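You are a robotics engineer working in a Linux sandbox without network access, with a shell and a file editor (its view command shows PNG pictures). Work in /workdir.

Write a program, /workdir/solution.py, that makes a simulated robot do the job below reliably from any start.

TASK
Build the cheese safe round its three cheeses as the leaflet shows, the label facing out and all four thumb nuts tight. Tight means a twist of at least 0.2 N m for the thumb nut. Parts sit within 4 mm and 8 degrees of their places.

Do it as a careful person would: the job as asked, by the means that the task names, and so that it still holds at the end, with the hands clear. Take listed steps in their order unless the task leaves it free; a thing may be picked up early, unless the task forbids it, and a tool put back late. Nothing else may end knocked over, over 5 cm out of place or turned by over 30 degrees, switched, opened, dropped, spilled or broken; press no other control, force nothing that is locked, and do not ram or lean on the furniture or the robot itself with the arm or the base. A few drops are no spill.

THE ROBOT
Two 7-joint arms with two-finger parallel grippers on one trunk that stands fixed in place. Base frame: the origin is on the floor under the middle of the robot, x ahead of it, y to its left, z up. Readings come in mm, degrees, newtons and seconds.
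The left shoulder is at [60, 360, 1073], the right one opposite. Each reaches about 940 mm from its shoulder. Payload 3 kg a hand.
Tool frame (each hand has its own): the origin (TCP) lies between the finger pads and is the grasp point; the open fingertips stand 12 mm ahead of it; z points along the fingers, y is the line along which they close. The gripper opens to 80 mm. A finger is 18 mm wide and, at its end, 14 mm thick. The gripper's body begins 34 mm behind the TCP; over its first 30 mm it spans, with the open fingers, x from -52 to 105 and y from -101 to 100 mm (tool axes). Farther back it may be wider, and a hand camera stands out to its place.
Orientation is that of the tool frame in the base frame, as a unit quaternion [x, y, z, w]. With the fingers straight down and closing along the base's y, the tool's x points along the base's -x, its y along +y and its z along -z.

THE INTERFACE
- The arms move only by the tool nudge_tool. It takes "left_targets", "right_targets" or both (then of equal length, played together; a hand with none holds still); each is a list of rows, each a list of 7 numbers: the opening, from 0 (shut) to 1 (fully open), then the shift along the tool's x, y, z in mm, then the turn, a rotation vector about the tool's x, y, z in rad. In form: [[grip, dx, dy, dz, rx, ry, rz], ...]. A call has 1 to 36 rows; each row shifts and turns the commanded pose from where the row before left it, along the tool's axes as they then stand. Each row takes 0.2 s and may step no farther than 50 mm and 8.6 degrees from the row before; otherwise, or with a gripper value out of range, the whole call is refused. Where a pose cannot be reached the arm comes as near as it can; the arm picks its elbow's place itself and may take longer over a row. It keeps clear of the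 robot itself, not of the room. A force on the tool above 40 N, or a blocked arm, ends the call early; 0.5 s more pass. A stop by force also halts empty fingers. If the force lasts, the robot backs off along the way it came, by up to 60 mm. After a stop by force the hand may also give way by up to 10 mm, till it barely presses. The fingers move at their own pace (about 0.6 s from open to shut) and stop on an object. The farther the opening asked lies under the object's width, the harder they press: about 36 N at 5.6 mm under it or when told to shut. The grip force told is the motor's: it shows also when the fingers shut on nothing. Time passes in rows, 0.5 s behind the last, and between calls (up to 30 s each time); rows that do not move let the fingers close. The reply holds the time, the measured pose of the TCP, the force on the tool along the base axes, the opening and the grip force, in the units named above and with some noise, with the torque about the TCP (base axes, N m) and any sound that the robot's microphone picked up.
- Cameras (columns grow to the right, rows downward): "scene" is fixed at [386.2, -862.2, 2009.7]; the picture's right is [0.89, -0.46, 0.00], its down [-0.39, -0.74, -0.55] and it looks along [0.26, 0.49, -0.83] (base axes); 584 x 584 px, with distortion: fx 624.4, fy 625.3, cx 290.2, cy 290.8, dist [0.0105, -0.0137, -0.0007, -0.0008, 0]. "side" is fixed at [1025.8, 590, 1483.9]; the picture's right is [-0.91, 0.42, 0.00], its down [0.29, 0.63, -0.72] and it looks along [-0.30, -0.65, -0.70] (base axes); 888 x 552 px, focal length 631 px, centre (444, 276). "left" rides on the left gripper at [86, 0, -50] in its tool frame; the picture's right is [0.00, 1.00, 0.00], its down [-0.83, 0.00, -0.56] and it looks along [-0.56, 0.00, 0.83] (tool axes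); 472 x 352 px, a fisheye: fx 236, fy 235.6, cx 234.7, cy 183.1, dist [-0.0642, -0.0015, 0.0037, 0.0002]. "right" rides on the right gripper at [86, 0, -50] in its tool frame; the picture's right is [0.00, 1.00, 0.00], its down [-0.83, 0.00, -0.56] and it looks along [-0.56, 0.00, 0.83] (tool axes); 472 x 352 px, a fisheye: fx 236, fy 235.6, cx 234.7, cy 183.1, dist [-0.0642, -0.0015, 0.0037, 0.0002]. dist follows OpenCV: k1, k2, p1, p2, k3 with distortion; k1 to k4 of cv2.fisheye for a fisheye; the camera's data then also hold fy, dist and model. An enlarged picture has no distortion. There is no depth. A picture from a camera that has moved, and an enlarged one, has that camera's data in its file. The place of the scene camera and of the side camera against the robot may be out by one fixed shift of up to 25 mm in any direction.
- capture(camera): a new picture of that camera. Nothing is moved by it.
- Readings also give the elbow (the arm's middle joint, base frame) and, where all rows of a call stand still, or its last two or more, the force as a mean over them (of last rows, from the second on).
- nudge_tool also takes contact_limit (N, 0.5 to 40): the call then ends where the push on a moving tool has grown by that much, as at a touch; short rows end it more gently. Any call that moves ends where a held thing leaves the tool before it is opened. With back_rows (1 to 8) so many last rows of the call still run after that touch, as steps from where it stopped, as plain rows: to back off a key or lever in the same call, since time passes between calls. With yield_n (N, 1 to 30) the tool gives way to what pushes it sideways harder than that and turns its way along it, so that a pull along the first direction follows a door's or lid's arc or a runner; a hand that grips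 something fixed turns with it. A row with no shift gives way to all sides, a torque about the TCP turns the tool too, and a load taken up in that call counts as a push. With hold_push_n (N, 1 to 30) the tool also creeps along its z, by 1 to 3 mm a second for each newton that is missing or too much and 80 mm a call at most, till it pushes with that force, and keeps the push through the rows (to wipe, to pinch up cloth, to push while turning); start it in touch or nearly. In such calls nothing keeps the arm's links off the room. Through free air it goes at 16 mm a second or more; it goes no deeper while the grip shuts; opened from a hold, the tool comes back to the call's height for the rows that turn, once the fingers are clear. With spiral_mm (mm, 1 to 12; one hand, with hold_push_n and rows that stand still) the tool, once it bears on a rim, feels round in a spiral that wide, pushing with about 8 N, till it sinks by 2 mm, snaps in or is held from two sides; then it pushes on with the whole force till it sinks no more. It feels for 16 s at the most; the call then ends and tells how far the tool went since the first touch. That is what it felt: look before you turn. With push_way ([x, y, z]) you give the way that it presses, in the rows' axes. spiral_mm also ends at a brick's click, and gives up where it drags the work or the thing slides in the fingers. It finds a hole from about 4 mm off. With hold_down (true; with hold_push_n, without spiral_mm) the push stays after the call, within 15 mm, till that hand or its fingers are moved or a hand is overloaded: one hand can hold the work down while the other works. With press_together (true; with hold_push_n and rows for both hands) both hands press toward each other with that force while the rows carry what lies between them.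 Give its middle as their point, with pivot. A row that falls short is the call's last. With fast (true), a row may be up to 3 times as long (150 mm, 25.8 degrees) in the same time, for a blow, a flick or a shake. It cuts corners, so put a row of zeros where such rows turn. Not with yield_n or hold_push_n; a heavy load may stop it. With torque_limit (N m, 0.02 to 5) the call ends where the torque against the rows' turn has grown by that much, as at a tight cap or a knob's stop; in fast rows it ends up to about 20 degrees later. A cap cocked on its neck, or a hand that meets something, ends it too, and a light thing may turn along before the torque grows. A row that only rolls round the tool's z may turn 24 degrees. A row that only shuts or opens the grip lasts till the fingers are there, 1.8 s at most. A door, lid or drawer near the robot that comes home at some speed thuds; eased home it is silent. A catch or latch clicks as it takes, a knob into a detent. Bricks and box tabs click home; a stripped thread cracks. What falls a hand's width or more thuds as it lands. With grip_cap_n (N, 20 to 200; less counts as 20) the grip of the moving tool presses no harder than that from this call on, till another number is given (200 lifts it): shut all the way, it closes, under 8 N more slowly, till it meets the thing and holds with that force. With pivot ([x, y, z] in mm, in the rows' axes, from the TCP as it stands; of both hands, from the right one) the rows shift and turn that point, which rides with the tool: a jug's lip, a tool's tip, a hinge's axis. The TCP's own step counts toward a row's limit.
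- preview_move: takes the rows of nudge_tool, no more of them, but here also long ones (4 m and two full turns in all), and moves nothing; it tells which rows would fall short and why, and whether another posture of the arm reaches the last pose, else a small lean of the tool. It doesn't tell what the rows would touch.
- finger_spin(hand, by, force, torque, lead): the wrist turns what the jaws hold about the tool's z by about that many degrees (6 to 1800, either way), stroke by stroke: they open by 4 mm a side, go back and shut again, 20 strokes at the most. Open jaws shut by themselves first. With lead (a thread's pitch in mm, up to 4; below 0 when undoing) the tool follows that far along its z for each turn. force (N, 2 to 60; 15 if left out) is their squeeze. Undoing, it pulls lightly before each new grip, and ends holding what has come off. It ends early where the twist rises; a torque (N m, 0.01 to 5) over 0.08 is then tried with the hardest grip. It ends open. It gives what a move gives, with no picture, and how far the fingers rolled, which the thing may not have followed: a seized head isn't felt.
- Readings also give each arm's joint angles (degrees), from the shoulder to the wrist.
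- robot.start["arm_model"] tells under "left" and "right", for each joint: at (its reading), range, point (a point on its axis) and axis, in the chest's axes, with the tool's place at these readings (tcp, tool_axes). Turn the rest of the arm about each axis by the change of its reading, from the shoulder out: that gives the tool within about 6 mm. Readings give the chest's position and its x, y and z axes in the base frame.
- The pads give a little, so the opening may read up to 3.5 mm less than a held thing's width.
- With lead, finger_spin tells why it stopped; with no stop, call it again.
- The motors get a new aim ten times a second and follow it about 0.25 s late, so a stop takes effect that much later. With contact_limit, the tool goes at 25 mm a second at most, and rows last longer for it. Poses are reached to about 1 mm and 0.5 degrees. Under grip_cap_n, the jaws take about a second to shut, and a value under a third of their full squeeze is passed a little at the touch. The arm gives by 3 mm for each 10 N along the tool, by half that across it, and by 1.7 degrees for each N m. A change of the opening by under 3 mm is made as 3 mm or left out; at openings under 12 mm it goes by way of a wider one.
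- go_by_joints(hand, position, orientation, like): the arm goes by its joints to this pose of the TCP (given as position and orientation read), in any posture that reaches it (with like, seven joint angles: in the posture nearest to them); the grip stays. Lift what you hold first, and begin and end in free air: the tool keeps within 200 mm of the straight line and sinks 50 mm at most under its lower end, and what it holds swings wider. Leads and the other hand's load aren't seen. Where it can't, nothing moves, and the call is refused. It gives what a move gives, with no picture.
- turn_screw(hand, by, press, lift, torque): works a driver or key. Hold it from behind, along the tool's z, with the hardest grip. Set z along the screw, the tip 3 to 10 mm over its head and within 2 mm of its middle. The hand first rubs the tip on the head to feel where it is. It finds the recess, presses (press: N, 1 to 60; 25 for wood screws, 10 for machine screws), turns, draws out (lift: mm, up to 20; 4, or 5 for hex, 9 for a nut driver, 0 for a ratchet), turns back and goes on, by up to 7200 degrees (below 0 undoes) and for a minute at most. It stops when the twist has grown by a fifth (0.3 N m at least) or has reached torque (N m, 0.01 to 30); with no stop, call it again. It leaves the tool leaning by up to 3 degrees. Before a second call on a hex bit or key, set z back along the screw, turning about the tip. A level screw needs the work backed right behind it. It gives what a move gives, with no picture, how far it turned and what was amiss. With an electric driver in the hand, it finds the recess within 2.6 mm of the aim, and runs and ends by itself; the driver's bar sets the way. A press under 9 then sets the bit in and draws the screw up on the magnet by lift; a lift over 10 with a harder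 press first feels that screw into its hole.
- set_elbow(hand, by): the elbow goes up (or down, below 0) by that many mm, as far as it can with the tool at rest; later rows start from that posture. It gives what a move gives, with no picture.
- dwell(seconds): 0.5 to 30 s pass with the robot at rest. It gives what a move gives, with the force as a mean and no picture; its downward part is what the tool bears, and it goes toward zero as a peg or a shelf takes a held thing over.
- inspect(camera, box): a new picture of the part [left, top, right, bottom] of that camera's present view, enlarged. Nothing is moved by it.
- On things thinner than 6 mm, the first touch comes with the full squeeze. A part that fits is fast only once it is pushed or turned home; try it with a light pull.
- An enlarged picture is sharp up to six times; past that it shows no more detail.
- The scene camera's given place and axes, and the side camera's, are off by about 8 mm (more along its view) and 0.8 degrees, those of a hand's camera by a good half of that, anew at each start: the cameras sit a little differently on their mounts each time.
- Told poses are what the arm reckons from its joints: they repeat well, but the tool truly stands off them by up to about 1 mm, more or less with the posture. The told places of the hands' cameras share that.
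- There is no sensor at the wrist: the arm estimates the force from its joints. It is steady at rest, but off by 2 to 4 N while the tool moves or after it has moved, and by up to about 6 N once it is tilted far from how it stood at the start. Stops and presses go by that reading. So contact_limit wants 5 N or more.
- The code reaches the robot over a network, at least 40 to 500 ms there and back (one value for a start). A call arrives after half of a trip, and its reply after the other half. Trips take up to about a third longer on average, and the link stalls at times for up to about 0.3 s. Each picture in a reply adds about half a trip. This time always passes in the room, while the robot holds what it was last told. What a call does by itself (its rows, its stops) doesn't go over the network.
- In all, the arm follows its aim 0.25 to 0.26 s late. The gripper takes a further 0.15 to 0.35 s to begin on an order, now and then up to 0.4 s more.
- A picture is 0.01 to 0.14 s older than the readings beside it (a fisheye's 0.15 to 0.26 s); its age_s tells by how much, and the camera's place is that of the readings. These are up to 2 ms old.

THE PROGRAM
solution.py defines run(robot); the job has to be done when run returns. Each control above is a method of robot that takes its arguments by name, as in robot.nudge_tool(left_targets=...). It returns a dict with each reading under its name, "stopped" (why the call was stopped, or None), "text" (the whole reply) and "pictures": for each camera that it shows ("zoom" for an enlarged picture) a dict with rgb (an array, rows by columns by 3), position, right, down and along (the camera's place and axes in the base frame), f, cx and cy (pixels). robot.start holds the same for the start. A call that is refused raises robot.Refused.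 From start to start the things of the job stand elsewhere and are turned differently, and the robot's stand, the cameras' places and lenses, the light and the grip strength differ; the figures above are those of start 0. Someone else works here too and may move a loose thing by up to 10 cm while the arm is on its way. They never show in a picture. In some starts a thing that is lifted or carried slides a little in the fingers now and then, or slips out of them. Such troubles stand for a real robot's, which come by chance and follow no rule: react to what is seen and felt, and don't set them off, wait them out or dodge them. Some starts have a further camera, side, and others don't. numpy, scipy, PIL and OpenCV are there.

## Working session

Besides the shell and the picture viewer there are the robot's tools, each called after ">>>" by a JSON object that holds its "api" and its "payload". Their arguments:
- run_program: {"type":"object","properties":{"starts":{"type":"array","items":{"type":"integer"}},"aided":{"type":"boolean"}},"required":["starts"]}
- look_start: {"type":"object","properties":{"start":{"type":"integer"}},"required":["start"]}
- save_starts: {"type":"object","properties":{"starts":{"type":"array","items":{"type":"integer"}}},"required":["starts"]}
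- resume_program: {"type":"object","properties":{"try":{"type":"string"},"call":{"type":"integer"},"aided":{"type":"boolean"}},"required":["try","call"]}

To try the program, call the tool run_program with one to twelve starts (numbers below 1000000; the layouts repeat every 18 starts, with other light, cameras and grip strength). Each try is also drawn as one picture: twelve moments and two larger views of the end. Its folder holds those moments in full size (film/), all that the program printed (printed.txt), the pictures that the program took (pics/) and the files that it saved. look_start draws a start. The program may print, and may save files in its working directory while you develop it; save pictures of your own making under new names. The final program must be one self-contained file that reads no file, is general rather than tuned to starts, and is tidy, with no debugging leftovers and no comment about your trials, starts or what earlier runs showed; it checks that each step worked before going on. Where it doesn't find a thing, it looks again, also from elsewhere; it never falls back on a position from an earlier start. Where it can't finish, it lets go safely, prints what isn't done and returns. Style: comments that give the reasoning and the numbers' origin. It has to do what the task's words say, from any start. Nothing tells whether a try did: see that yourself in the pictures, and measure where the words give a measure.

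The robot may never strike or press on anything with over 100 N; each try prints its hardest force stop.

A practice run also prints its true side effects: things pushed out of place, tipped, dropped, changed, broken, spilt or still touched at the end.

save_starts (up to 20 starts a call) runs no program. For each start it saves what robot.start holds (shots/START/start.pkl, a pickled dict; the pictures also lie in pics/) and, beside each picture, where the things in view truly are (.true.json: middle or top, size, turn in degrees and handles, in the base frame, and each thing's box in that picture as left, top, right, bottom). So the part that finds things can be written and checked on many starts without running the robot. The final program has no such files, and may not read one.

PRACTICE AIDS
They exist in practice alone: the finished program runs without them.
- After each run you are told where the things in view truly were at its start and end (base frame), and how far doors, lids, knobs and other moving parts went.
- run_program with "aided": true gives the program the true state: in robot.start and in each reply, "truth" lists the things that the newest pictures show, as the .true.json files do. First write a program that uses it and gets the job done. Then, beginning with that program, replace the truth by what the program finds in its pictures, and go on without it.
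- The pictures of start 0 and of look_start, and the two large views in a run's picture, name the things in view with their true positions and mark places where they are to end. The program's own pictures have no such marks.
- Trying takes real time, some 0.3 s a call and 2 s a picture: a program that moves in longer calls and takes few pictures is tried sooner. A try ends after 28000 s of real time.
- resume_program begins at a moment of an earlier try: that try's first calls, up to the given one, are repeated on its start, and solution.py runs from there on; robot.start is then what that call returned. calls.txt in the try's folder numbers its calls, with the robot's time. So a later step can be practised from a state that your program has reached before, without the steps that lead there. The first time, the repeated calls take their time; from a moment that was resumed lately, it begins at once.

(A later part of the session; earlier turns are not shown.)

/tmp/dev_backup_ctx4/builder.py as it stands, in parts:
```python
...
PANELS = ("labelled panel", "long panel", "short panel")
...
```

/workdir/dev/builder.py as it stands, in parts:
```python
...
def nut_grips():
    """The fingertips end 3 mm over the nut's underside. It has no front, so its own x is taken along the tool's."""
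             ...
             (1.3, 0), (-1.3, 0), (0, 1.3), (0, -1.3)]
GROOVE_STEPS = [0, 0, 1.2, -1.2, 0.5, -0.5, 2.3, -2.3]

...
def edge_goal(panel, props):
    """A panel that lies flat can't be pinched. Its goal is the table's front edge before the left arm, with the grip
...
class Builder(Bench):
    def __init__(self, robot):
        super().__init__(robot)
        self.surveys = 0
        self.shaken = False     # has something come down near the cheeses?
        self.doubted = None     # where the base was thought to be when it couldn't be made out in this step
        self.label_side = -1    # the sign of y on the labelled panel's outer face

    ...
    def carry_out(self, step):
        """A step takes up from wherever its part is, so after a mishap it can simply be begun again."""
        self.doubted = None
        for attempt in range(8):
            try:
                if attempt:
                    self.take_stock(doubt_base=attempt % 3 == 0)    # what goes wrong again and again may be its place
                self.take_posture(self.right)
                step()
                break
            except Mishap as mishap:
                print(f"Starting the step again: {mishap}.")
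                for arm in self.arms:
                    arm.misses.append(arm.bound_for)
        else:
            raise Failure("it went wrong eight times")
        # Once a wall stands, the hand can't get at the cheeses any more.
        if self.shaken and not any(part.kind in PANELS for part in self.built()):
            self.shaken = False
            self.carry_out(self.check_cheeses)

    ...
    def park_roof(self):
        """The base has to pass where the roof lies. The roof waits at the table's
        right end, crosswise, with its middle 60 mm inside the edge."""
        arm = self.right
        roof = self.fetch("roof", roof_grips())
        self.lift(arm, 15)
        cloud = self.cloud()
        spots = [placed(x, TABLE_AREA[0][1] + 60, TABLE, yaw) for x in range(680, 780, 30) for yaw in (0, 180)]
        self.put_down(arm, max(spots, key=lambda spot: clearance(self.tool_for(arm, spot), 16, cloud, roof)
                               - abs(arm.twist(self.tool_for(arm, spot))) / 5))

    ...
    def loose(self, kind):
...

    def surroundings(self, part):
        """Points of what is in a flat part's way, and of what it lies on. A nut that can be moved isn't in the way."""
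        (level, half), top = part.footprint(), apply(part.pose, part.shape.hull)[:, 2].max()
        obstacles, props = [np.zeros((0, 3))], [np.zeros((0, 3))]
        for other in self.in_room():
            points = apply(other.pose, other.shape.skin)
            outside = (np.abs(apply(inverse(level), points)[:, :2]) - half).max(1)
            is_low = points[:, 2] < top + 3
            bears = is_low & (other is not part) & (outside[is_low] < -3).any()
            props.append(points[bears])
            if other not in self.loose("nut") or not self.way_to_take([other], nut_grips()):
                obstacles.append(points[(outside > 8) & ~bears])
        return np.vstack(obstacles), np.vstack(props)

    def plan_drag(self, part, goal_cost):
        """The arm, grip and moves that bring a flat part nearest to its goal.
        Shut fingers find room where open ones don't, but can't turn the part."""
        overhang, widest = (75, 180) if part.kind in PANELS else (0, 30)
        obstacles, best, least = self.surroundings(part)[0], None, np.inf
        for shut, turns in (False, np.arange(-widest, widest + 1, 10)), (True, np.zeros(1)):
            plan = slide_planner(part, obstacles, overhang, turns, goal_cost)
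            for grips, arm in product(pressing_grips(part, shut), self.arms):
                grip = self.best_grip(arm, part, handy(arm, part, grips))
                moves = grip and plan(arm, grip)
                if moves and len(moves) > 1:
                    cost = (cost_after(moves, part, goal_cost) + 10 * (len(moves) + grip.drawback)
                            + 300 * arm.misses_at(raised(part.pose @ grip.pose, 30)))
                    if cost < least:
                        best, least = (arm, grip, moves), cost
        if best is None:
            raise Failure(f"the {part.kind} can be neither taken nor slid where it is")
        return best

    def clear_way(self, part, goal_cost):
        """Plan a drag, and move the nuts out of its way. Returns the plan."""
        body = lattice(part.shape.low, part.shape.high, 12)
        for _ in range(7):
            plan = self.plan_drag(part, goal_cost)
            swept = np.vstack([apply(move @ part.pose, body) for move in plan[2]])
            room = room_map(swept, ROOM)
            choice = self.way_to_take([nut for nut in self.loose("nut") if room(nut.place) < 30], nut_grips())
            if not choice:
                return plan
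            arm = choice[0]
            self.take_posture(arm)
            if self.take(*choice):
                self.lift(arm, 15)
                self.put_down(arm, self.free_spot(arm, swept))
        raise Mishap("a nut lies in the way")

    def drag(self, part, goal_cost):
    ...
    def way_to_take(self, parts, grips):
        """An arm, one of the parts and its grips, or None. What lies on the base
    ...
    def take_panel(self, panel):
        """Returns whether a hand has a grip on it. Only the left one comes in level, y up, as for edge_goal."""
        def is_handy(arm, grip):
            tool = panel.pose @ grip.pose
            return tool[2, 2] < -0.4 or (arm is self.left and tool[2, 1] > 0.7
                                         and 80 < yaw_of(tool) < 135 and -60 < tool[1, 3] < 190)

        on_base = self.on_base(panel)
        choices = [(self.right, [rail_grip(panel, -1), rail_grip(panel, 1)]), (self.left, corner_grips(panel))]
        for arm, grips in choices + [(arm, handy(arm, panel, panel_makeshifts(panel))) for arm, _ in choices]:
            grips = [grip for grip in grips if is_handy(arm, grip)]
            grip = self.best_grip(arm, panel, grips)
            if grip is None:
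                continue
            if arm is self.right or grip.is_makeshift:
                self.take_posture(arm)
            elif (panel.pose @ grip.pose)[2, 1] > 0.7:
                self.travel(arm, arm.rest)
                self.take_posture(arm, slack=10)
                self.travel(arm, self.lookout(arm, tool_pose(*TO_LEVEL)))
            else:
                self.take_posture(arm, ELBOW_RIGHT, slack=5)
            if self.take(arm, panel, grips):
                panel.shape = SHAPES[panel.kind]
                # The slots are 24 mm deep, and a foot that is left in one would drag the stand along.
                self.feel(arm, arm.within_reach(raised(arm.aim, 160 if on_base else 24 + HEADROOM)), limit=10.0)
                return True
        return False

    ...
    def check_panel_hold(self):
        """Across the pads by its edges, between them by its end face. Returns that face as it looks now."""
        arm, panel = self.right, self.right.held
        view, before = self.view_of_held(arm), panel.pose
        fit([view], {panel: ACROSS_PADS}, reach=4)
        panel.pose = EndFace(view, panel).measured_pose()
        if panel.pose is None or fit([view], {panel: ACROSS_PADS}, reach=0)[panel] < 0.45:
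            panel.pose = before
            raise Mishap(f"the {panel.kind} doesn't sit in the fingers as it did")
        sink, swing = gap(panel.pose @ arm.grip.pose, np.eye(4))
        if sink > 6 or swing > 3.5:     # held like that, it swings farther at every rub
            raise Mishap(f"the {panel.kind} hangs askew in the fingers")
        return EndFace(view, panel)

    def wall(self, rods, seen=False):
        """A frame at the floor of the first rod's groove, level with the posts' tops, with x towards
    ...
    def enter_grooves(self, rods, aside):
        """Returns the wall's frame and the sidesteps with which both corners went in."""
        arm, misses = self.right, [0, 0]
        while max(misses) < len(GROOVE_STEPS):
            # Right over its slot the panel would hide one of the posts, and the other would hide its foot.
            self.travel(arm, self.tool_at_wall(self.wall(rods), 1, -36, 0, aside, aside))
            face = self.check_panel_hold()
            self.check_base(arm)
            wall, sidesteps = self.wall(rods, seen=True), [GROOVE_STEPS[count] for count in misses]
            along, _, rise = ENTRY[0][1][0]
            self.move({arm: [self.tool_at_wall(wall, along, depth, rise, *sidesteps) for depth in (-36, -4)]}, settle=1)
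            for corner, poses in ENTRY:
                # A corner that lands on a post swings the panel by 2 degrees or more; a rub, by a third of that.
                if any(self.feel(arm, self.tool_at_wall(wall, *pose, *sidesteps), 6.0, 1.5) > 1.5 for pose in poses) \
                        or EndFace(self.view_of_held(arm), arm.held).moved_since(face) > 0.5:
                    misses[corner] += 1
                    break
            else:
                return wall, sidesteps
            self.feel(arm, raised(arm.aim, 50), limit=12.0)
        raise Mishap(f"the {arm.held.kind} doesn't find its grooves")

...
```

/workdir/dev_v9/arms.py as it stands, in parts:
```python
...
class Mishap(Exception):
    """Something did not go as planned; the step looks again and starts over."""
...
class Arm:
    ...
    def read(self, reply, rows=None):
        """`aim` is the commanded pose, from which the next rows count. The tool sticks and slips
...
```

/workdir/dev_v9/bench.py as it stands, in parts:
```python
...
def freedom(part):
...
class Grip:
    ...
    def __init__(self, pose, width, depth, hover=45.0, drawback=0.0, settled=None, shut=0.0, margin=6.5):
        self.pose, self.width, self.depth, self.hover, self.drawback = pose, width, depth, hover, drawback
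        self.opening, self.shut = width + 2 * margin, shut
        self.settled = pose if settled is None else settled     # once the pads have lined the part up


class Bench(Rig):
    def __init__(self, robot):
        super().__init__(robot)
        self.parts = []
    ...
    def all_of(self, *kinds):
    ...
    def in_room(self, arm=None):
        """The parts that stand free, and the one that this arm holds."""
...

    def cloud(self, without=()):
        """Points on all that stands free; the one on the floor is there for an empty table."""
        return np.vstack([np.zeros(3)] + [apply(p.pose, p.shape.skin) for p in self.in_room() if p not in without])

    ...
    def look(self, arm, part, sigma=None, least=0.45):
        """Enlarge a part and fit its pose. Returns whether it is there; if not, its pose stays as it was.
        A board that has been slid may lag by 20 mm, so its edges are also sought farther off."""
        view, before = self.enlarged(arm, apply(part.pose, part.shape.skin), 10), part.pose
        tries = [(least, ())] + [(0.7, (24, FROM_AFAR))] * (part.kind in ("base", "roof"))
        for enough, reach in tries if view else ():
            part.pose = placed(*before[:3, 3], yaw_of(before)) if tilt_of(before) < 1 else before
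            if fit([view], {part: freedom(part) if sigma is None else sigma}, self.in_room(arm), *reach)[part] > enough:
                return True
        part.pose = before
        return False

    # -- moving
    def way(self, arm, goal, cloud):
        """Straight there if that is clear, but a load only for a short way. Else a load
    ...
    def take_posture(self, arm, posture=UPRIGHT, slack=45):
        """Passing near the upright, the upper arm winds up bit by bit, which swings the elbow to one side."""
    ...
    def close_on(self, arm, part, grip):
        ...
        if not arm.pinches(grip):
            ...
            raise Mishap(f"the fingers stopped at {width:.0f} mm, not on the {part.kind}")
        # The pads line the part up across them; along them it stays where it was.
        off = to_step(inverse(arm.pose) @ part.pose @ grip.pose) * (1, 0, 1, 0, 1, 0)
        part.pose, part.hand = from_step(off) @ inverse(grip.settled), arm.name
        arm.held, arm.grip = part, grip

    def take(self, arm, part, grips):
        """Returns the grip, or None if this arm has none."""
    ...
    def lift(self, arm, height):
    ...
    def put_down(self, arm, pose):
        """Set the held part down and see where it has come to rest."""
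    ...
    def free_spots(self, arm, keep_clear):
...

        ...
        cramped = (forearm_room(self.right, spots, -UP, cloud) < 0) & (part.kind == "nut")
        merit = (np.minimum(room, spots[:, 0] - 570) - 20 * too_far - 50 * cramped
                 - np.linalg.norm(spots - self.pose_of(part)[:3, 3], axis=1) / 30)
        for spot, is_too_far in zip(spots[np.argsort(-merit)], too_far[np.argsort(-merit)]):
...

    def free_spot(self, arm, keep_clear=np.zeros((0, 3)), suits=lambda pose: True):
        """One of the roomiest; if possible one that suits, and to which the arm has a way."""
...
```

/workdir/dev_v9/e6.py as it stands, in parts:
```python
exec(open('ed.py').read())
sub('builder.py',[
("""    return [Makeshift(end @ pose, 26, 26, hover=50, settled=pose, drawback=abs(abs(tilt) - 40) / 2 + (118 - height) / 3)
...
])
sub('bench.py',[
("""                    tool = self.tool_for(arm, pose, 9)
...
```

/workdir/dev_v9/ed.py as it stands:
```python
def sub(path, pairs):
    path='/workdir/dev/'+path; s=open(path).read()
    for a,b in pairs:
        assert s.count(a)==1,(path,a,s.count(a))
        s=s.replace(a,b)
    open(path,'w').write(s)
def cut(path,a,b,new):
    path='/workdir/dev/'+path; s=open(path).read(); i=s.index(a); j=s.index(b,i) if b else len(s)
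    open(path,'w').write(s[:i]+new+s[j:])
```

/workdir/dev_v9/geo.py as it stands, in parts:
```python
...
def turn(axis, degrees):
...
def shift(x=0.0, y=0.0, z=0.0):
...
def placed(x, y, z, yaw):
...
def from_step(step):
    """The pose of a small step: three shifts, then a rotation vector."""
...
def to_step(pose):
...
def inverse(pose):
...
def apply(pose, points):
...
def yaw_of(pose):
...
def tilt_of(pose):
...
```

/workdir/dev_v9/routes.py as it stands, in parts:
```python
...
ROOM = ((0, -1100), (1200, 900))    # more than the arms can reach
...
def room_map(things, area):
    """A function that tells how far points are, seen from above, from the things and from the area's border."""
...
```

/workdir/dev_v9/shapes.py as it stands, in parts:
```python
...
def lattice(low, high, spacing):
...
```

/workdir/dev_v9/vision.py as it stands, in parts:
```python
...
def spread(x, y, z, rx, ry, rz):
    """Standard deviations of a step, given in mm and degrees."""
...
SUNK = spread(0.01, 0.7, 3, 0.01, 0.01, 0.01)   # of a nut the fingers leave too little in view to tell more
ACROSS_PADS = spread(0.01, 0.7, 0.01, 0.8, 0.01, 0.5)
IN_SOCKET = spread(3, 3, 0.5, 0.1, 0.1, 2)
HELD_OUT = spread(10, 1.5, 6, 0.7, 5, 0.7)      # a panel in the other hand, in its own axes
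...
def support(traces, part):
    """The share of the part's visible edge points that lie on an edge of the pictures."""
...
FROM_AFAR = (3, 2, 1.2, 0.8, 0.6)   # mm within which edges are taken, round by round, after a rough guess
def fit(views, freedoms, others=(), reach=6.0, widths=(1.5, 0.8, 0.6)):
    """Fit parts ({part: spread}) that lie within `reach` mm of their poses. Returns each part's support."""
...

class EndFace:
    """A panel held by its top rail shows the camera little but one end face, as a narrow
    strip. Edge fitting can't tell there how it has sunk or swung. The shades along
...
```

```bash
cd /workdir && cat > /tmp/e1.py <<'EOF'
exec(open('dev/ed.py').read())
sub('vision.py',[
('''ACROSS_PADS = spread(0.01, 0.7, 0.01, 0.8, 0.01, 0.5)
''','''ACROSS_PADS = spread(0.01, 0.7, 0.01, 0.01, 0.01, 0.01)
ALONG_PADS = spread(0.01, 0.7, 0.01, 0.15, 0.01, 0.15)  # flat between them: turned only by what calibration leaves open
IN_SLOT = spread(10, 4, 0.3, 3, 0.1, 0.3)               # a panel in the stand can slide and lean, but hardly turn
'''),
('''class EndFace:
''','''def fit_in_slot(view, panel, others):
    """From above, a panel in the stand shows little but parallel edges, which are easily taken one for another. The
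    stand may have been pushed and the panel may lean in its slot, so several guesses are tried. Returns the support."""
    last, best, most = panel.pose, panel.pose, 0.0
    for aside, lean in product((0, -6, 6, -12, 12), (0, -3.5, 3.5)):
        panel.pose = last @ shift(y=aside) @ turn("x", lean)
        found = fit([view], {panel: IN_SLOT}, others, 4)[panel]
        if found > most + 0.02:
            best, most = panel.pose, found
        if most > 0.8:
            break
    panel.pose = best
    return most


class EndFace:
''')])
sub('bench.py',[
('''        self.settled = pose if settled is None else settled     # once the pads have lined the part up
''','''        self.settled = pose if settled is None else settled     # once the pads have lined the part up

    def lined_up(self, held):
        """The part's pose in the tool frame: the pads line it up across them; along them it stays as it is held."""
        return from_step(to_step(held @ self.pose) * (1, 0, 1, 0, 1, 0)) @ inverse(self.settled)
'''),
('''        # The pads line the part up across them; along them it stays where it was.
        off = to_step(inverse(arm.pose) @ part.pose @ grip.pose) * (1, 0, 1, 0, 1, 0)
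        part.pose, part.hand = from_step(off) @ inverse(grip.settled), arm.name
''','''        part.pose, part.hand = grip.lined_up(inverse(arm.pose) @ part.pose), arm.name
'''),
('''    def cloud(self, without=()):
''','''    def in_stand(self, part):
        return (part.kind in PANELS and tilt_of(part.pose) < 10
                and any(np.linalg.norm(part.place - slot.place) < 30 for slot in self.all_of("stand")))

    def cloud(self, without=()):
'''),
('''        tries = [(least, ())] + [(0.7, (24, FROM_AFAR))] * (part.kind in ("base", "roof"))
        for enough, reach in tries if view else ():
            part.pose = placed(*before[:3, 3], yaw_of(before)) if tilt_of(before) < 1 else before
            if fit([view], {part: freedom(part) if sigma is None else sigma}, self.in_room(arm), *reach)[part] > enough:
                return True
''','''        tries = [(least, ())] + [(0.7, (24, FROM_AFAR))] * (part.kind in ("base", "roof"))
        others, sigma = self.in_room(arm), freedom(part) if sigma is None else sigma
        for enough, reach in tries if view else ():
            part.pose = placed(*before[:3, 3], yaw_of(before)) if tilt_of(before) < 1 else before
            if enough < (fit_in_slot(view, part, others) if self.in_stand(part)
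                         else fit([view], {part: sigma}, others, *reach)[part]):
                return True
'''),
('''        merit = (np.minimum(room, spots[:, 0] - 570) - 20 * too_far - 50 * cramped
''','''        in_the_way = room_map(keep_clear, ROOM)(spots) < 38
        merit = (np.minimum(room, spots[:, 0] - 570) - 20 * too_far - 50 * cramped - 200 * in_the_way
''')])
sub('builder.py',[
('''GROOVE_STEPS = [0, 0, 1.2, -1.2, 0.5, -0.5, 2.3, -2.3]''','''GROOVE_STEPS = [0, 0, 1.2, -1.2, 0, 0.5, -0.5, 2.3, -2.3]'''),
('''        self.label_side = -1 ''','''        self.misses = [0, 0]    # how often in this step the panel's near and far corner have missed their grooves
        self.label_side = -1 '''),
('''        self.doubted = None
        for attempt in range(8):''','''        self.doubted, self.misses = None, [0, 0]
        for attempt in range(12):'''),
('it went wrong eight times','it went wrong twelve times'),
('''    def surroundings(self, part):
        """Points of what is in a flat part's way, and of what it lies on. A nut that can be moved isn't in the way."""
''','''    def surroundings(self, part, movable=()):
        """Points of what is in a flat part's way, apart from the movable things, and of what it lies on."""
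'''),
('''            if other not in self.loose("nut") or not self.way_to_take([other], nut_grips()):
''','''            if other not in movable:
'''),
('''    def plan_drag(self, part, goal_cost):''','''    def plan_drag(self, part, goal_cost, movable):'''),
('''self.surroundings(part)[0], None, np.inf''','''self.surroundings(part, movable)[0], None, np.inf'''),
('''        """Plan a drag, and move the nuts out of its way. Returns the plan."""
        body = lattice(part.shape.low, part.shape.high, 12)
        for _ in range(7):
            plan = self.plan_drag(part, goal_cost)
            swept = np.vstack([apply(move @ part.pose, body) for move in plan[2]])
            room = room_map(swept, ROOM)
            choice = self.way_to_take([nut for nut in self.loose("nut") if room(nut.place) < 30], nut_grips())
            if not choice:
                return plan
            arm = choice[0]
            self.take_posture(arm)
            if self.take(*choice):
                self.lift(arm, 15)
                self.put_down(arm, self.free_spot(arm, swept))
        raise Mishap("a nut lies in the way")
''','''        """Plan a drag, and move the nuts out of its way, each once at most. Returns the plan."""
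        body, nuts = lattice(part.shape.low, part.shape.high, 12), self.loose("nut")
        while True:
            movable = [nut for nut in nuts if self.way_to_take([nut], nut_grips())]
            plan = self.plan_drag(part, goal_cost, movable)
            swept = np.vstack([apply(move @ part.pose, body) for move in plan[2]])
            room = room_map(swept, ROOM)
            choice = self.way_to_take([nut for nut in movable if room(nut.place) < 30], nut_grips())
            if not choice:
                return plan
            arm, nut, _ = choice
            nuts.remove(nut)
            self.take_posture(arm)
            if self.take(*choice):
                self.lift(arm, 15)
                self.put_down(arm, self.free_spot(arm, swept))
'''),
('''        """Returns whether a hand has a grip on it. Only the left one comes in level, y up, as for edge_goal."""''',
 '''        """Returns whether there was a grip to try. Only the left hand comes in level, y up, as for edge_goal."""'''),
('''        on_base = self.on_base(panel)
        choices =''','''        if panel.home is not None and self.in_stand(panel):
            # Where it has been seen to stand aside or to lean, its hidden neighbours will do the same.
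            moved = from_step(to_step(inverse(panel.home) @ panel.pose) * (0, 1, 0, 1, 0, 0))
            for other in self.all_of(*PANELS):
                if other.home is None:
                    other.pose = other.pose @ moved
            panel.home = panel.pose
        on_base = self.on_base(panel)
        choices ='''),
('''limit=10.0)
                return True
        return False''','''limit=10.0)
            return True
        return False'''),
('''        fit([view], {panel: ACROSS_PADS}, reach=4)
''','''        panel.pose = arm.grip.lined_up(before)
        fit([view], {panel: ACROSS_PADS}, reach=4)
'''),
('''fit([view], {panel: ACROSS_PADS}, reach=0)[panel] < 0.45:''','''fit([view], {panel: ALONG_PADS}, reach=0, widths=(1.0, 0.8, 0.6))[panel] < 0.45:'''),
('''        arm, misses = self.right, [0, 0]
        while max(misses) < len(GROOVE_STEPS):
''','''        arm = self.right
        for _ in range(10):
'''),
('''            wall, sidesteps = self.wall(rods, seen=True), [GROOVE_STEPS[count] for count in misses]
''','''            wall, sidesteps = self.wall(rods, seen=True), np.take(GROOVE_STEPS, self.misses, mode="wrap")
'''),
('''                    misses[corner] += 1''','''                    self.misses[corner] += 1'''),
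])
EOF
python3 /tmp/e1.py && python3 dev/build.py && grep -n "STAND_FLOOR" dev/*.py | head; grep -n "\.misses" dev/{arms,bench,builder}.py; cat dev/fake.py | sed -n 1,151p
```

```text
dev/builder.py:328:                                  ("post", 4, 0), ("nut", 4, 0), ("labelled panel", 1, STAND_FLOOR)]:
dev/builder.py:333:        self.parts += [Part("stand", panel.pose @ shift(z=-STAND_FLOOR)) for panel in self.all_of(*PANELS)]
dev/finder.py:254:        heights += [other.place[2] + (STAND_FLOOR if other.kind == "stand" else high[2])
dev/shapes.py:18:SLATE_TOP, STAND_FLOOR = 8.0, 8.0   # what the cheeses and the panels stand on at first
dev/arms.py:25:        self.bound_for, self.misses = self.rest, []     # its latest goal, and those after which something went wrong
dev/arms.py:101:        return sum(distance < 25 and angle < 20 for distance, angle in (gap(pose, miss) for miss in self.misses))
dev/bench.py:193:                        + 3 * arm.misses_at(way_in[0]) ** 2)
dev/bench.py:351:                    if not arm.misses_at(tool) and clearance(tool, arm.grip.opening, cloud, part) > 8 and all(
dev/builder.py:225:        self.misses = [0, 0]    # how often in this step the panel's near and far corner have missed their grooves
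dev/builder.py:241:        self.doubted, self.misses = None, [0, 0]
dev/builder.py:252:                    arm.misses.append(arm.bound_for)
dev/builder.py:439:                            + 300 * arm.misses_at(raised(part.pose @ grip.pose, 30)))
dev/builder.py:700:            if (left.reaches(tool, 25) and not left.misses_at(raised(tool, 20))
dev/builder.py:859:            wall, sidesteps = self.wall(rods, seen=True), np.take(GROOVE_STEPS, self.misses, mode="wrap")
dev/builder.py:866:                    self.misses[corner] += 1
#!/usr/bin/env python3
"""Kinematic smoke test of solution.py (dev build): blank pictures, fits pretend to succeed."""
import sys,os,pickle,copy,json,glob,time
import numpy as np
from scipy.spatial.transform import Rotation as R
S=int(sys.argv[1]); os.makedirs('/tmp/fake_start%d'%S,exist_ok=True); os.chdir('/tmp/fake_start%d'%S); S%=18
G={'__name__':'sol'}; 
import types; M=types.ModuleType('sol'); sys.modules['sol']=M; G=M.__dict__
exec(compile(open('/workdir/solution.py').read(),'solution.py','exec'),G)
exec(open('/workdir/dev/devtools.py').read(),G)
globals().update({k:v for k,v in G.items() if k not in('print','__name__')})
exec(open('/workdir/dev/ik.py').read())
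class Fake:
    class Refused(Exception): pass
    def __init__(s):
        s.start=pickle.load(open(f'/workdir/shots/{S}/start.pkl','rb')); s.t=0
        s.P={h:frame(s.start[h+'_position'],R.from_quat(s.start[h+'_orientation']).as_matrix()) for h in('left','right')}
        s.mount={h:inverse(s.P[h])@told_pose(s.start['pictures'][h]) for h in s.P}
        s.w={h:80. for h in s.P}; s.g={h:0 for h in s.P}; s.n=0; s.pics=0
        s.ik={h:IK(s.start['arm_model'][h]) for h in s.P}; s.q={h:s.ik[h].solve(np.radians(s.start[h+'_joint angles']),s.P[h])[0] for h in s.P}
    def rep(s,**k):
        r=dict(clock=s.t,stopped=None,text='',pictures={},truth=[dict(name=n,centre=[740,-100,750],yaw=s.n*40,foot_top_z=[740,760]) for n in ('thumb nut','grooved post','goat cheese','ashed cheese','washed cheese','short gauze panel','labelled gauze panel')])
        for h,P in s.P.items():
            r.update({h+'_position':list(P[:3,3]),h+'_orientation':list(R.from_matrix(P[:3,:3]).as_quat()),h+'_gripper_width':s.w[h],h+'_grip_force':s.g[h],h+'_contact_force':[0,0,0],h+'_moment':[0,0,.01*s.g[h]],h+'_joint angles':list(np.degrees(s.q[h]))})
        r.update(k); return r
    def nudge_tool(s,left_targets=None,right_targets=None,**o):
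        for h,rows in(('left',left_targets),('right',right_targets)):
            if not rows: continue
            assert 1<=len(rows)<=36
            for r in rows:
                assert 0<=r[0]<=1 and np.linalg.norm(r[1:4])<=50 and np.degrees(np.linalg.norm(r[4:]))<=(24 if not any(r[1:6]) else 8.6),r
                s.P[h]=s.P[h]@from_step(np.array(r[1:]))
                if any(r[1:]):
                    s.q[h],e=s.ik[h].solve(s.q[h],s.P[h]); q=np.degrees(s.q[h]); JS.append((h,*q)); (h=='left' and B[0].left.held) and J6.setdefault(id(B[0].left.held),[]).append(q)
                    if (e>2e-3 or q[5]<6) and s.n!=WARN[0]: WARN[0]=s.n; print('  !! joints',h,'miss' if e>2e-3 else 'wrist',q.round().astype(int).tolist(),getattr(B[0],h).stance(s.P[h]).round().astype(int).tolist(),getattr(getattr(B[0],h).held,'kind',''))
                if watch(h,s.P[h],r,o): s.w[h]=0; s.g[h]=0; return s.rep(stopped='the held thing left the tool')
            w=80*rows[-1][0]; s.w[h]=w; s.g[h]=0
            if WIDTH[h] is not None:
                if w<WIDTH[h]: s.w[h]=WIDTH[h]; s.g[h]=30
                elif 'nut' not in str(getattr(B[0],h).grip and getattr(B[0],h).grip.width==25 and 'nut'): WIDTH[h]=None
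            a=getattr(B[0],h)
            if a.spare_reach(s.P[h][:3,3],s.P[h][:3,2])<0: print('  !! out of reach',h,a.stance(s.P[h]))
        s.t+=.2*len(left_targets or right_targets)+.8; s.n+=1
        return s.rep()
    def pic(s,h):
        p=dict(s.start['pictures'][h]); E=s.P[h]@s.mount[h]
        p.update(position=E[:3,3],right=E[:3,0],down=E[:3,1],along=E[:3,2]); s.t+=.5; s.pics+=1
        return p
    def capture(s,camera): return s.rep(pictures={camera:s.pic(camera)})
    def inspect(s,camera,box): return s.rep(pictures={'zoom':s.pic(camera)})
    def go_by_joints(s,hand,position,orientation,like): s.P[hand]=frame(position,R.from_quat(orientation).as_matrix()); s.q[hand]=s.ik[hand].solve(np.radians(like),s.P[hand],it=99)[0]; return s.rep()
    def preview_move(s,left_targets=None,right_targets=None):
        h='left' if left_targets else 'right'; P,q=s.P[h],s.q[h]; rows=left_targets or right_targets; assert 1<=len(rows)<=36
        for r in rows:
            for k in range(3):
                q,e=s.ik[h].solve(q,P@from_step(np.array(r[1:])*(k+1)/3))
            P=P@from_step(np.array(r[1:]))
            if e>2e-3: print('  !! preview short',h); return {h+' hand would fall short':'x','pictures':{}}
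        return {'pictures':{}}
    def dwell(s,seconds): s.t+=seconds; return s.rep()
    def finger_spin(s,hand,by,**k):
        s.P[hand]=s.P[hand]@shift(z=k.get('lead',0)*by/360); s.t+=30; return s.rep(**{'fingers rolled':100})
DROPS=[]; JS=[]; J6={}; WARN=[0]; STAT={}; RNG=np.random.default_rng(int(sys.argv[1])); A=dict(a.split('=') for a in sys.argv if '=' in a); FELL=set()
def fake_search(s,part):
    others=[p for p in s.in_room() if p is not part]; k=part.kind
    if part in FELL:
        FELL.discard(part)
        for i in range(500):
            shape=TOPPLED.get(k,SHAPES[k]); att=turn('x',RNG.choice([90,-90]) if k in TOPPLED else RNG.choice([180,90]) if k=='nut' else 103 if k=='ashed cheese' else RNG.choice([180,90]) if 'cheese' in k else 0)
            yaw=yaw_of(part.pose)+RNG.normal()*15 if k in PANELS else RNG.uniform(0,360)
            off=(turn('z',yaw)@att)[:2,2]*62+RNG.normal(size=2)*(20+i) if k in PANELS else RNG.normal(size=2)*(40+i)
            g=Part(k,placed(*(part.middle[:2]+off),TABLE,yaw)@shape.resting(att),shape=shape)
            if g.middle[0]>590 and clearance(shift(0,0,3000),0,s.cloud([part]))>0 and nearest_box(apply(inverse(g.pose),s.cloud([part])),np.array([[g.shape.low,g.shape.high]]),9)>3: break
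        part.pose,part.shape=g.pose,shape
    elif k=='base' or part.seat is not None: pass
    elif k in('roof','base','rack'): part.pose=placed(*part.place[:2],ground_at(part.middle,others),yaw_of(part.pose))
    elif k not in PANELS:
        t=tilt_of(part.pose); up=part.pose[:3,2]
        if t<(11 if k=='post' else 45): part.shape=SHAPES[k]; att=np.eye(4)
        else: att=turn('z',np.degrees(np.arctan2(up[1],up[0])))@turn('y',90 if t<112 or k=='post' else 180)
        part.pose=shift(*part.middle[:2],ground_at(part.middle,others))@part.shape.resting(att)
    else: part.pose=shift(z=TABLE+3-part.middle[2])@part.pose
    print('\n  search',k,part.middle.round(),'yaw %.0f tilt %.0f'%(yaw_of(part.pose),tilt_of(part.pose)),'t',round(s.robot._r.t))
Bench.search=fake_search
def watch(h,P,r,o):
    b=B[0]; a=getattr(b,h)
    if not b.parts or np.linalg.norm(r[1:4])<6 or o: return
    if a.held and a.held.kind.split()[-1] in A.get('drop','').split(',') and WIDTH[h] and DROPS.count(a.held)<int(A.get('n',1)) and RNG.random()<float(A.get('p',.02)):
        DROPS.append(a.held)
        WIDTH[h]=None; FELL.add(a.held); return True
    if a.held:
        low=apply(P@a.held.pose,a.held.shape.hull)[:,2].min()-TABLE; t=STAT.setdefault(a.held.kind.split()[-1],np.zeros(3)); t+=np.linalg.norm(r[1:4])*np.array([1,low>40,low>100])
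    if 'clear' in sys.argv and not(a.squeeze>2 and not a.held):
        c=clearance(P,a.width,b.cloud(),a.held); t=table_clearance(P,a.width,a.held)
        if min(c,t)<2.5: print('  !! close',h,a.held and a.held.kind,round(c,1),round(t,1),a.stance(P).round(),min(b.in_room(),key=lambda p:clearance(P,a.width,apply(p.pose,p.shape.skin),a.held)).kind)
    if a.spare_reach(P[:3,3],P[:3,2])<2 or abs(a.twist(P))>152: print('  !! reach/twist',h,a.stance(P).round(),a.twist(P))
WIDTH={'left':None,'right':None}; B=[None]
_c0=Bench.close_on
def close_on(s,arm,part,grip): WIDTH[arm.name]=grip.width; return _c0(s,arm,part,grip)
Bench.close_on=close_on
f0=G['fit']
def fit_(views,freedoms,*a,**k):
    b={p:p.pose for p in freedoms}
    if 'real' in sys.argv: f0(views,freedoms,*a,**k)
    for p in b: p.pose=b[p]
    return {p:1. for p in b}
EndFace.measured_pose=lambda s:s.pose; EndFace.moved_since=lambda s,e:0; G['label_side']=lambda v,p:-1
G['fit']=fit_; G['fit_held']=lambda *a:1.
def survey(s):
    B[0]=s; s.parts=[p for p in truth_parts(S) if p.kind in SHAPES]
    for p in s.parts:
        if p.kind in('base','roof','rack') : p.pose=nearest_turn(p.pose,-90,180)
        if 'cheese' in p.kind: goat=p; p.pose=placed(*p.place,-90)
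    nuts=s.all_of('nut')
    while len(s.all_of('nut'))<4:
        q=np.r_[RNG.uniform((630,-20),(730,80)),TABLE]
        if np.linalg.norm((s.cloud()-q)[:,:2],axis=1).min()>RNG.uniform(25,50): s.parts.append(Part('nut',shift(*q)))
    ch=s.all_of(*CHEESES); d=ch[0].place-ch[1].place
    s.parts.append(Part('slate',placed(*np.mean([c.place[:2] for c in ch],0),TABLE,np.degrees(np.arctan2(d[1],d[0])))))
    s.parts+=[Part('stand',p.pose@shift(z=-8)) for p in s.all_of(*PANELS)]
    for k in A.get('move','').split(','):
        for p in s.all_of(k)[:2]:
            P0=p.pose
            for i in range(300):
                a=RNG.normal()*.6; p.pose=shift(*(100-i/4)*np.array([np.cos(a),np.sin(a)]))@P0
                if apply(p.pose,p.shape.hull)[:,0].max()<1000 and nearest_box(apply(inverse(p.pose),s.cloud([p])),np.array([[p.shape.low,p.shape.high]]),39)>20: break
            else: p.pose=P0
            print('  search moved',k,p.place.round())
    for a in s.arms: a.camera.table_tone=np.array([0,0,5.])
Builder.survey=survey
_pl0=Rig.play
def _pl(s,rows,**o):
    r=_pl0(s,rows,**o)
    if r and 'injected' in r:
        for a in rows:
            if a.held: FELL.add(a.held); WIDTH[a.name]=None
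    return r
Rig.play=_pl
_sd0=Bench.stand_down
def _sd(s):
    with open('end.pkl','wb') as f: G['_Pk'](f).dump(s)
    _sd0(s)
Bench.stand_down=_sd
r=Fake(); t=time.time(); G['run'](r); print('\nsim',r.t,'moves',r.n,'pics',r.pics,'cpu',time.time()-t)
for h in('left','right'):
    J_=np.array([j[1:] for j in JS if j[0]==h]); print('RANGE',h,J_.min(0).round().astype(int).tolist(),J_.max(0).round().astype(int).tolist())
print({k:v.round().tolist() for k,v in STAT.items()})
print(''.join(l.split('PRINT')[0][-700:] for l in open('log.txt').read().split('EXC')[1:]))

print('J6',[(int(np.array(v)[:,5].min()),int(np.abs(np.array(v)[:,4]).max()),int(np.array(v)[:,3].max())) for v in J6.values()])
print('loose nuts',[p.place.round().tolist() for p in B[0].loose('nut')], 'base',B[0].base.place.round())
```

```bash
cd /workdir && cat > /tmp/e2.py <<'EOF'
exec(open('dev/ed.py').read())
sub('builder.py',[
('''        self.misses = [0, 0]    # how often in this step the panel's near and far corner have missed their grooves
''','''        self.groove_misses = [0, 0]     # how often in this step a panel's near and far corner haven't gone in
'''),
('self.doubted, self.misses = None','self.doubted, self.groove_misses = None'),
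('''            wall, sidesteps = self.wall(rods, seen=True), np.take(GROOVE_STEPS, self.misses, mode="wrap")''','''            wall, sidesteps = self.wall(rods, seen=True), np.take(GROOVE_STEPS, self.groove_misses, mode="wrap")'''),
('self.misses[corner] += 1','self.groove_misses[corner] += 1')])
EOF
python3 /tmp/e2.py && python3 dev/build.py && cat dev/fakeall.sh dev/fsum.sh && time timeout 500 bash dev/fakeall.sh 18 drop=panel p=0.02 n=1; bash dev/fsum.sh 0 4 | cut -c1-260
```

```text
#!/bin/bash
# fakeall.sh offset args...
o=$1; shift; cd /workdir/dev
for s in 0 1 2 3 4 5 6 7 8; do python3 fake.py $((s+o)) "$@" > /tmp/f$s.txt 2>&1; done & for s in 9 10 11 12 13 14 15 16 17; do python3 fake.py $((s+o)) "$@" > /tmp/f$s.txt 2>&1; done; wait
for s in $(seq 0 17); do echo "== $s" $(grep -oE "FAILED.{0,90}|sim [0-9]*|cpu [0-9]*" /tmp/f$s.txt | head -3) "|" $(grep -E "^  search" /tmp/f$s.txt | sed -E 's/  search //; s/panel//; s/ t [0-9]+//; s/\. / /g; s/ +/ /g' | head -${1:-5} | tr '\n' ';'); grep -oE "!! .*|Starting.*" /tmp/f$s.txt | grep -v "None.*base\|left the tool\|right roof 25" | sed 's/Starting the step again//' | cut -c1-100| head -${2:-3}; done
== 0 sim 1431 cpu 86 |
== 1 sim 1406 cpu 55 |
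== 2 sim 1300 cpu 81 |
== 3 sim 1424 cpu 123 |
== 4 sim 1032 cpu 8 |
== 5 sim 1227 cpu 43 |
== 6 sim 1332 cpu 75 |
== 7 |
== 8 sim 1075 cpu 14 |
== 9 sim 1468 cpu 105 |
!! preview short left
== 10 sim 1271 cpu 46 |
== 11 sim 1307 cpu 68 |
== 12 sim 1320 cpu 59 |
== 13 FAILED short panel Failure('the short panel can be neither taken nor slid where it is') sim 584 cpu 33 |
== 14 sim 1350 cpu 74 |
== 15 |
== 16 |
== 17 sim 1075 cpu 13 |
real	8m20.010s
user	6m18.959s
sys	0m6.468s
```

```bash
cd /workdir; pgrep -af fake.py; cat /tmp/f13.txt | cut -c1-250 | head -40; tail -3 /tmp/f7.txt | cut -c1-250; tail -3 /tmp/f15.txt | cut -c1-250
```

```text
0 look round 0; 1 clear the roof out of the way 23; 2 bring the base within reach 13; 3 rack 28; 4 slide the base to the work place 16; 5 goat cheese 22; 6 ashed cheese 20; 7 washed cheese 24; 8 post 1 41; 9 post 2 39; 10 post 3 60; 11 post 4 59; Sta

  search long panel [848. 461. 743.] yaw -24 tilt 90 t 369

  search long panel [608. 111. 743.] yaw 136 tilt 90 t 452
12 long panel 185; Starting the step again: the held thing left the tool.

  search short panel [ 897. -785.  743.] yaw 172 tilt 90 t 581

FAILED short panel Failure('the short panel can be neither taken nor slid where it is')

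sim 584.9 moves 241 pics 75 cpu 33.83304500579834
RANGE left [-33, 7, -92, 59, -138, 18, -111] [94, 69, 55, 158, 128, 112, 92]
RANGE right [-89, -2, -19, 46, -45, 25, -169] [30, 74, 93, 128, 14, 89, 96]
{'roof': [400.0, 0.0, 0.0], 'rack': [824.0, 601.0, 503.0], 'cheese': [1576.0, 1184.0, 713.0], 'post': [4203.0, 1945.0, 1715.0], 'panel': [2208.0, 1571.0, 448.0], 'nut': [807.0, 0.0, 0.0]}
(kind)
                             ~~~~~~~~~~~~~~~~^^^^^^
  File "solution.py", line 2822, in fetch_panel
    self.drag(panel, edge_goal(panel, self.surroundings(panel)[1]))
    ~~~~~~~~~^^^^^^^^^^^^^^^^^^^^^^^^^^^^^^^^^^^^^^^^^^^^^^^^^^^^^^
  File "solution.py", line 2477, in drag
    arm, grip, moves = self.clear_way(part, goal_cost)
                       ~~~~~~~~~~~~~~^^^^^^^^^^^^^^^^^
  File "solution.py", line 2462, in clear_way
    plan = self.plan_drag(part, goal_cost, movable)
  File "solution.py", line 2454, in plan_drag
    raise Failure(f"the {part.kind} can be neither taken nor slid where it is")
sol.Failure: the short panel can be neither taken nor slid where it is

[336 581] 
J6 [(37, 6, 121), (40, 6, 115), (21, 138, 145), (26, 112, 133)]
loose nuts [[750.0, -100.0, 740.0], [770.0, -30.0, 740.0], [770.0, -200.0, 740.0], [701.0, 1.0, 740.0]] base [ 666. -458.  740.]
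```

```bash
cd /workdir && rm -rf dev_v10 && cp -r dev dev_v10 && python3 dev/build.py && tail -c 200 solution.py && df -h /workdir | tail -1
```

```text
        b.stand_down()
_print0=print
def print(*a,**k):
    _print0(*a,**k)
    if _REC and 'end' not in k and 'file' not in k: _REC.note('PRINT',*a)
RESUME=None
STOP=99
SKIP=['']
ONLY=[]
EXTRA=None
/dev/vda        252G  8.2G   73G  11% /
```

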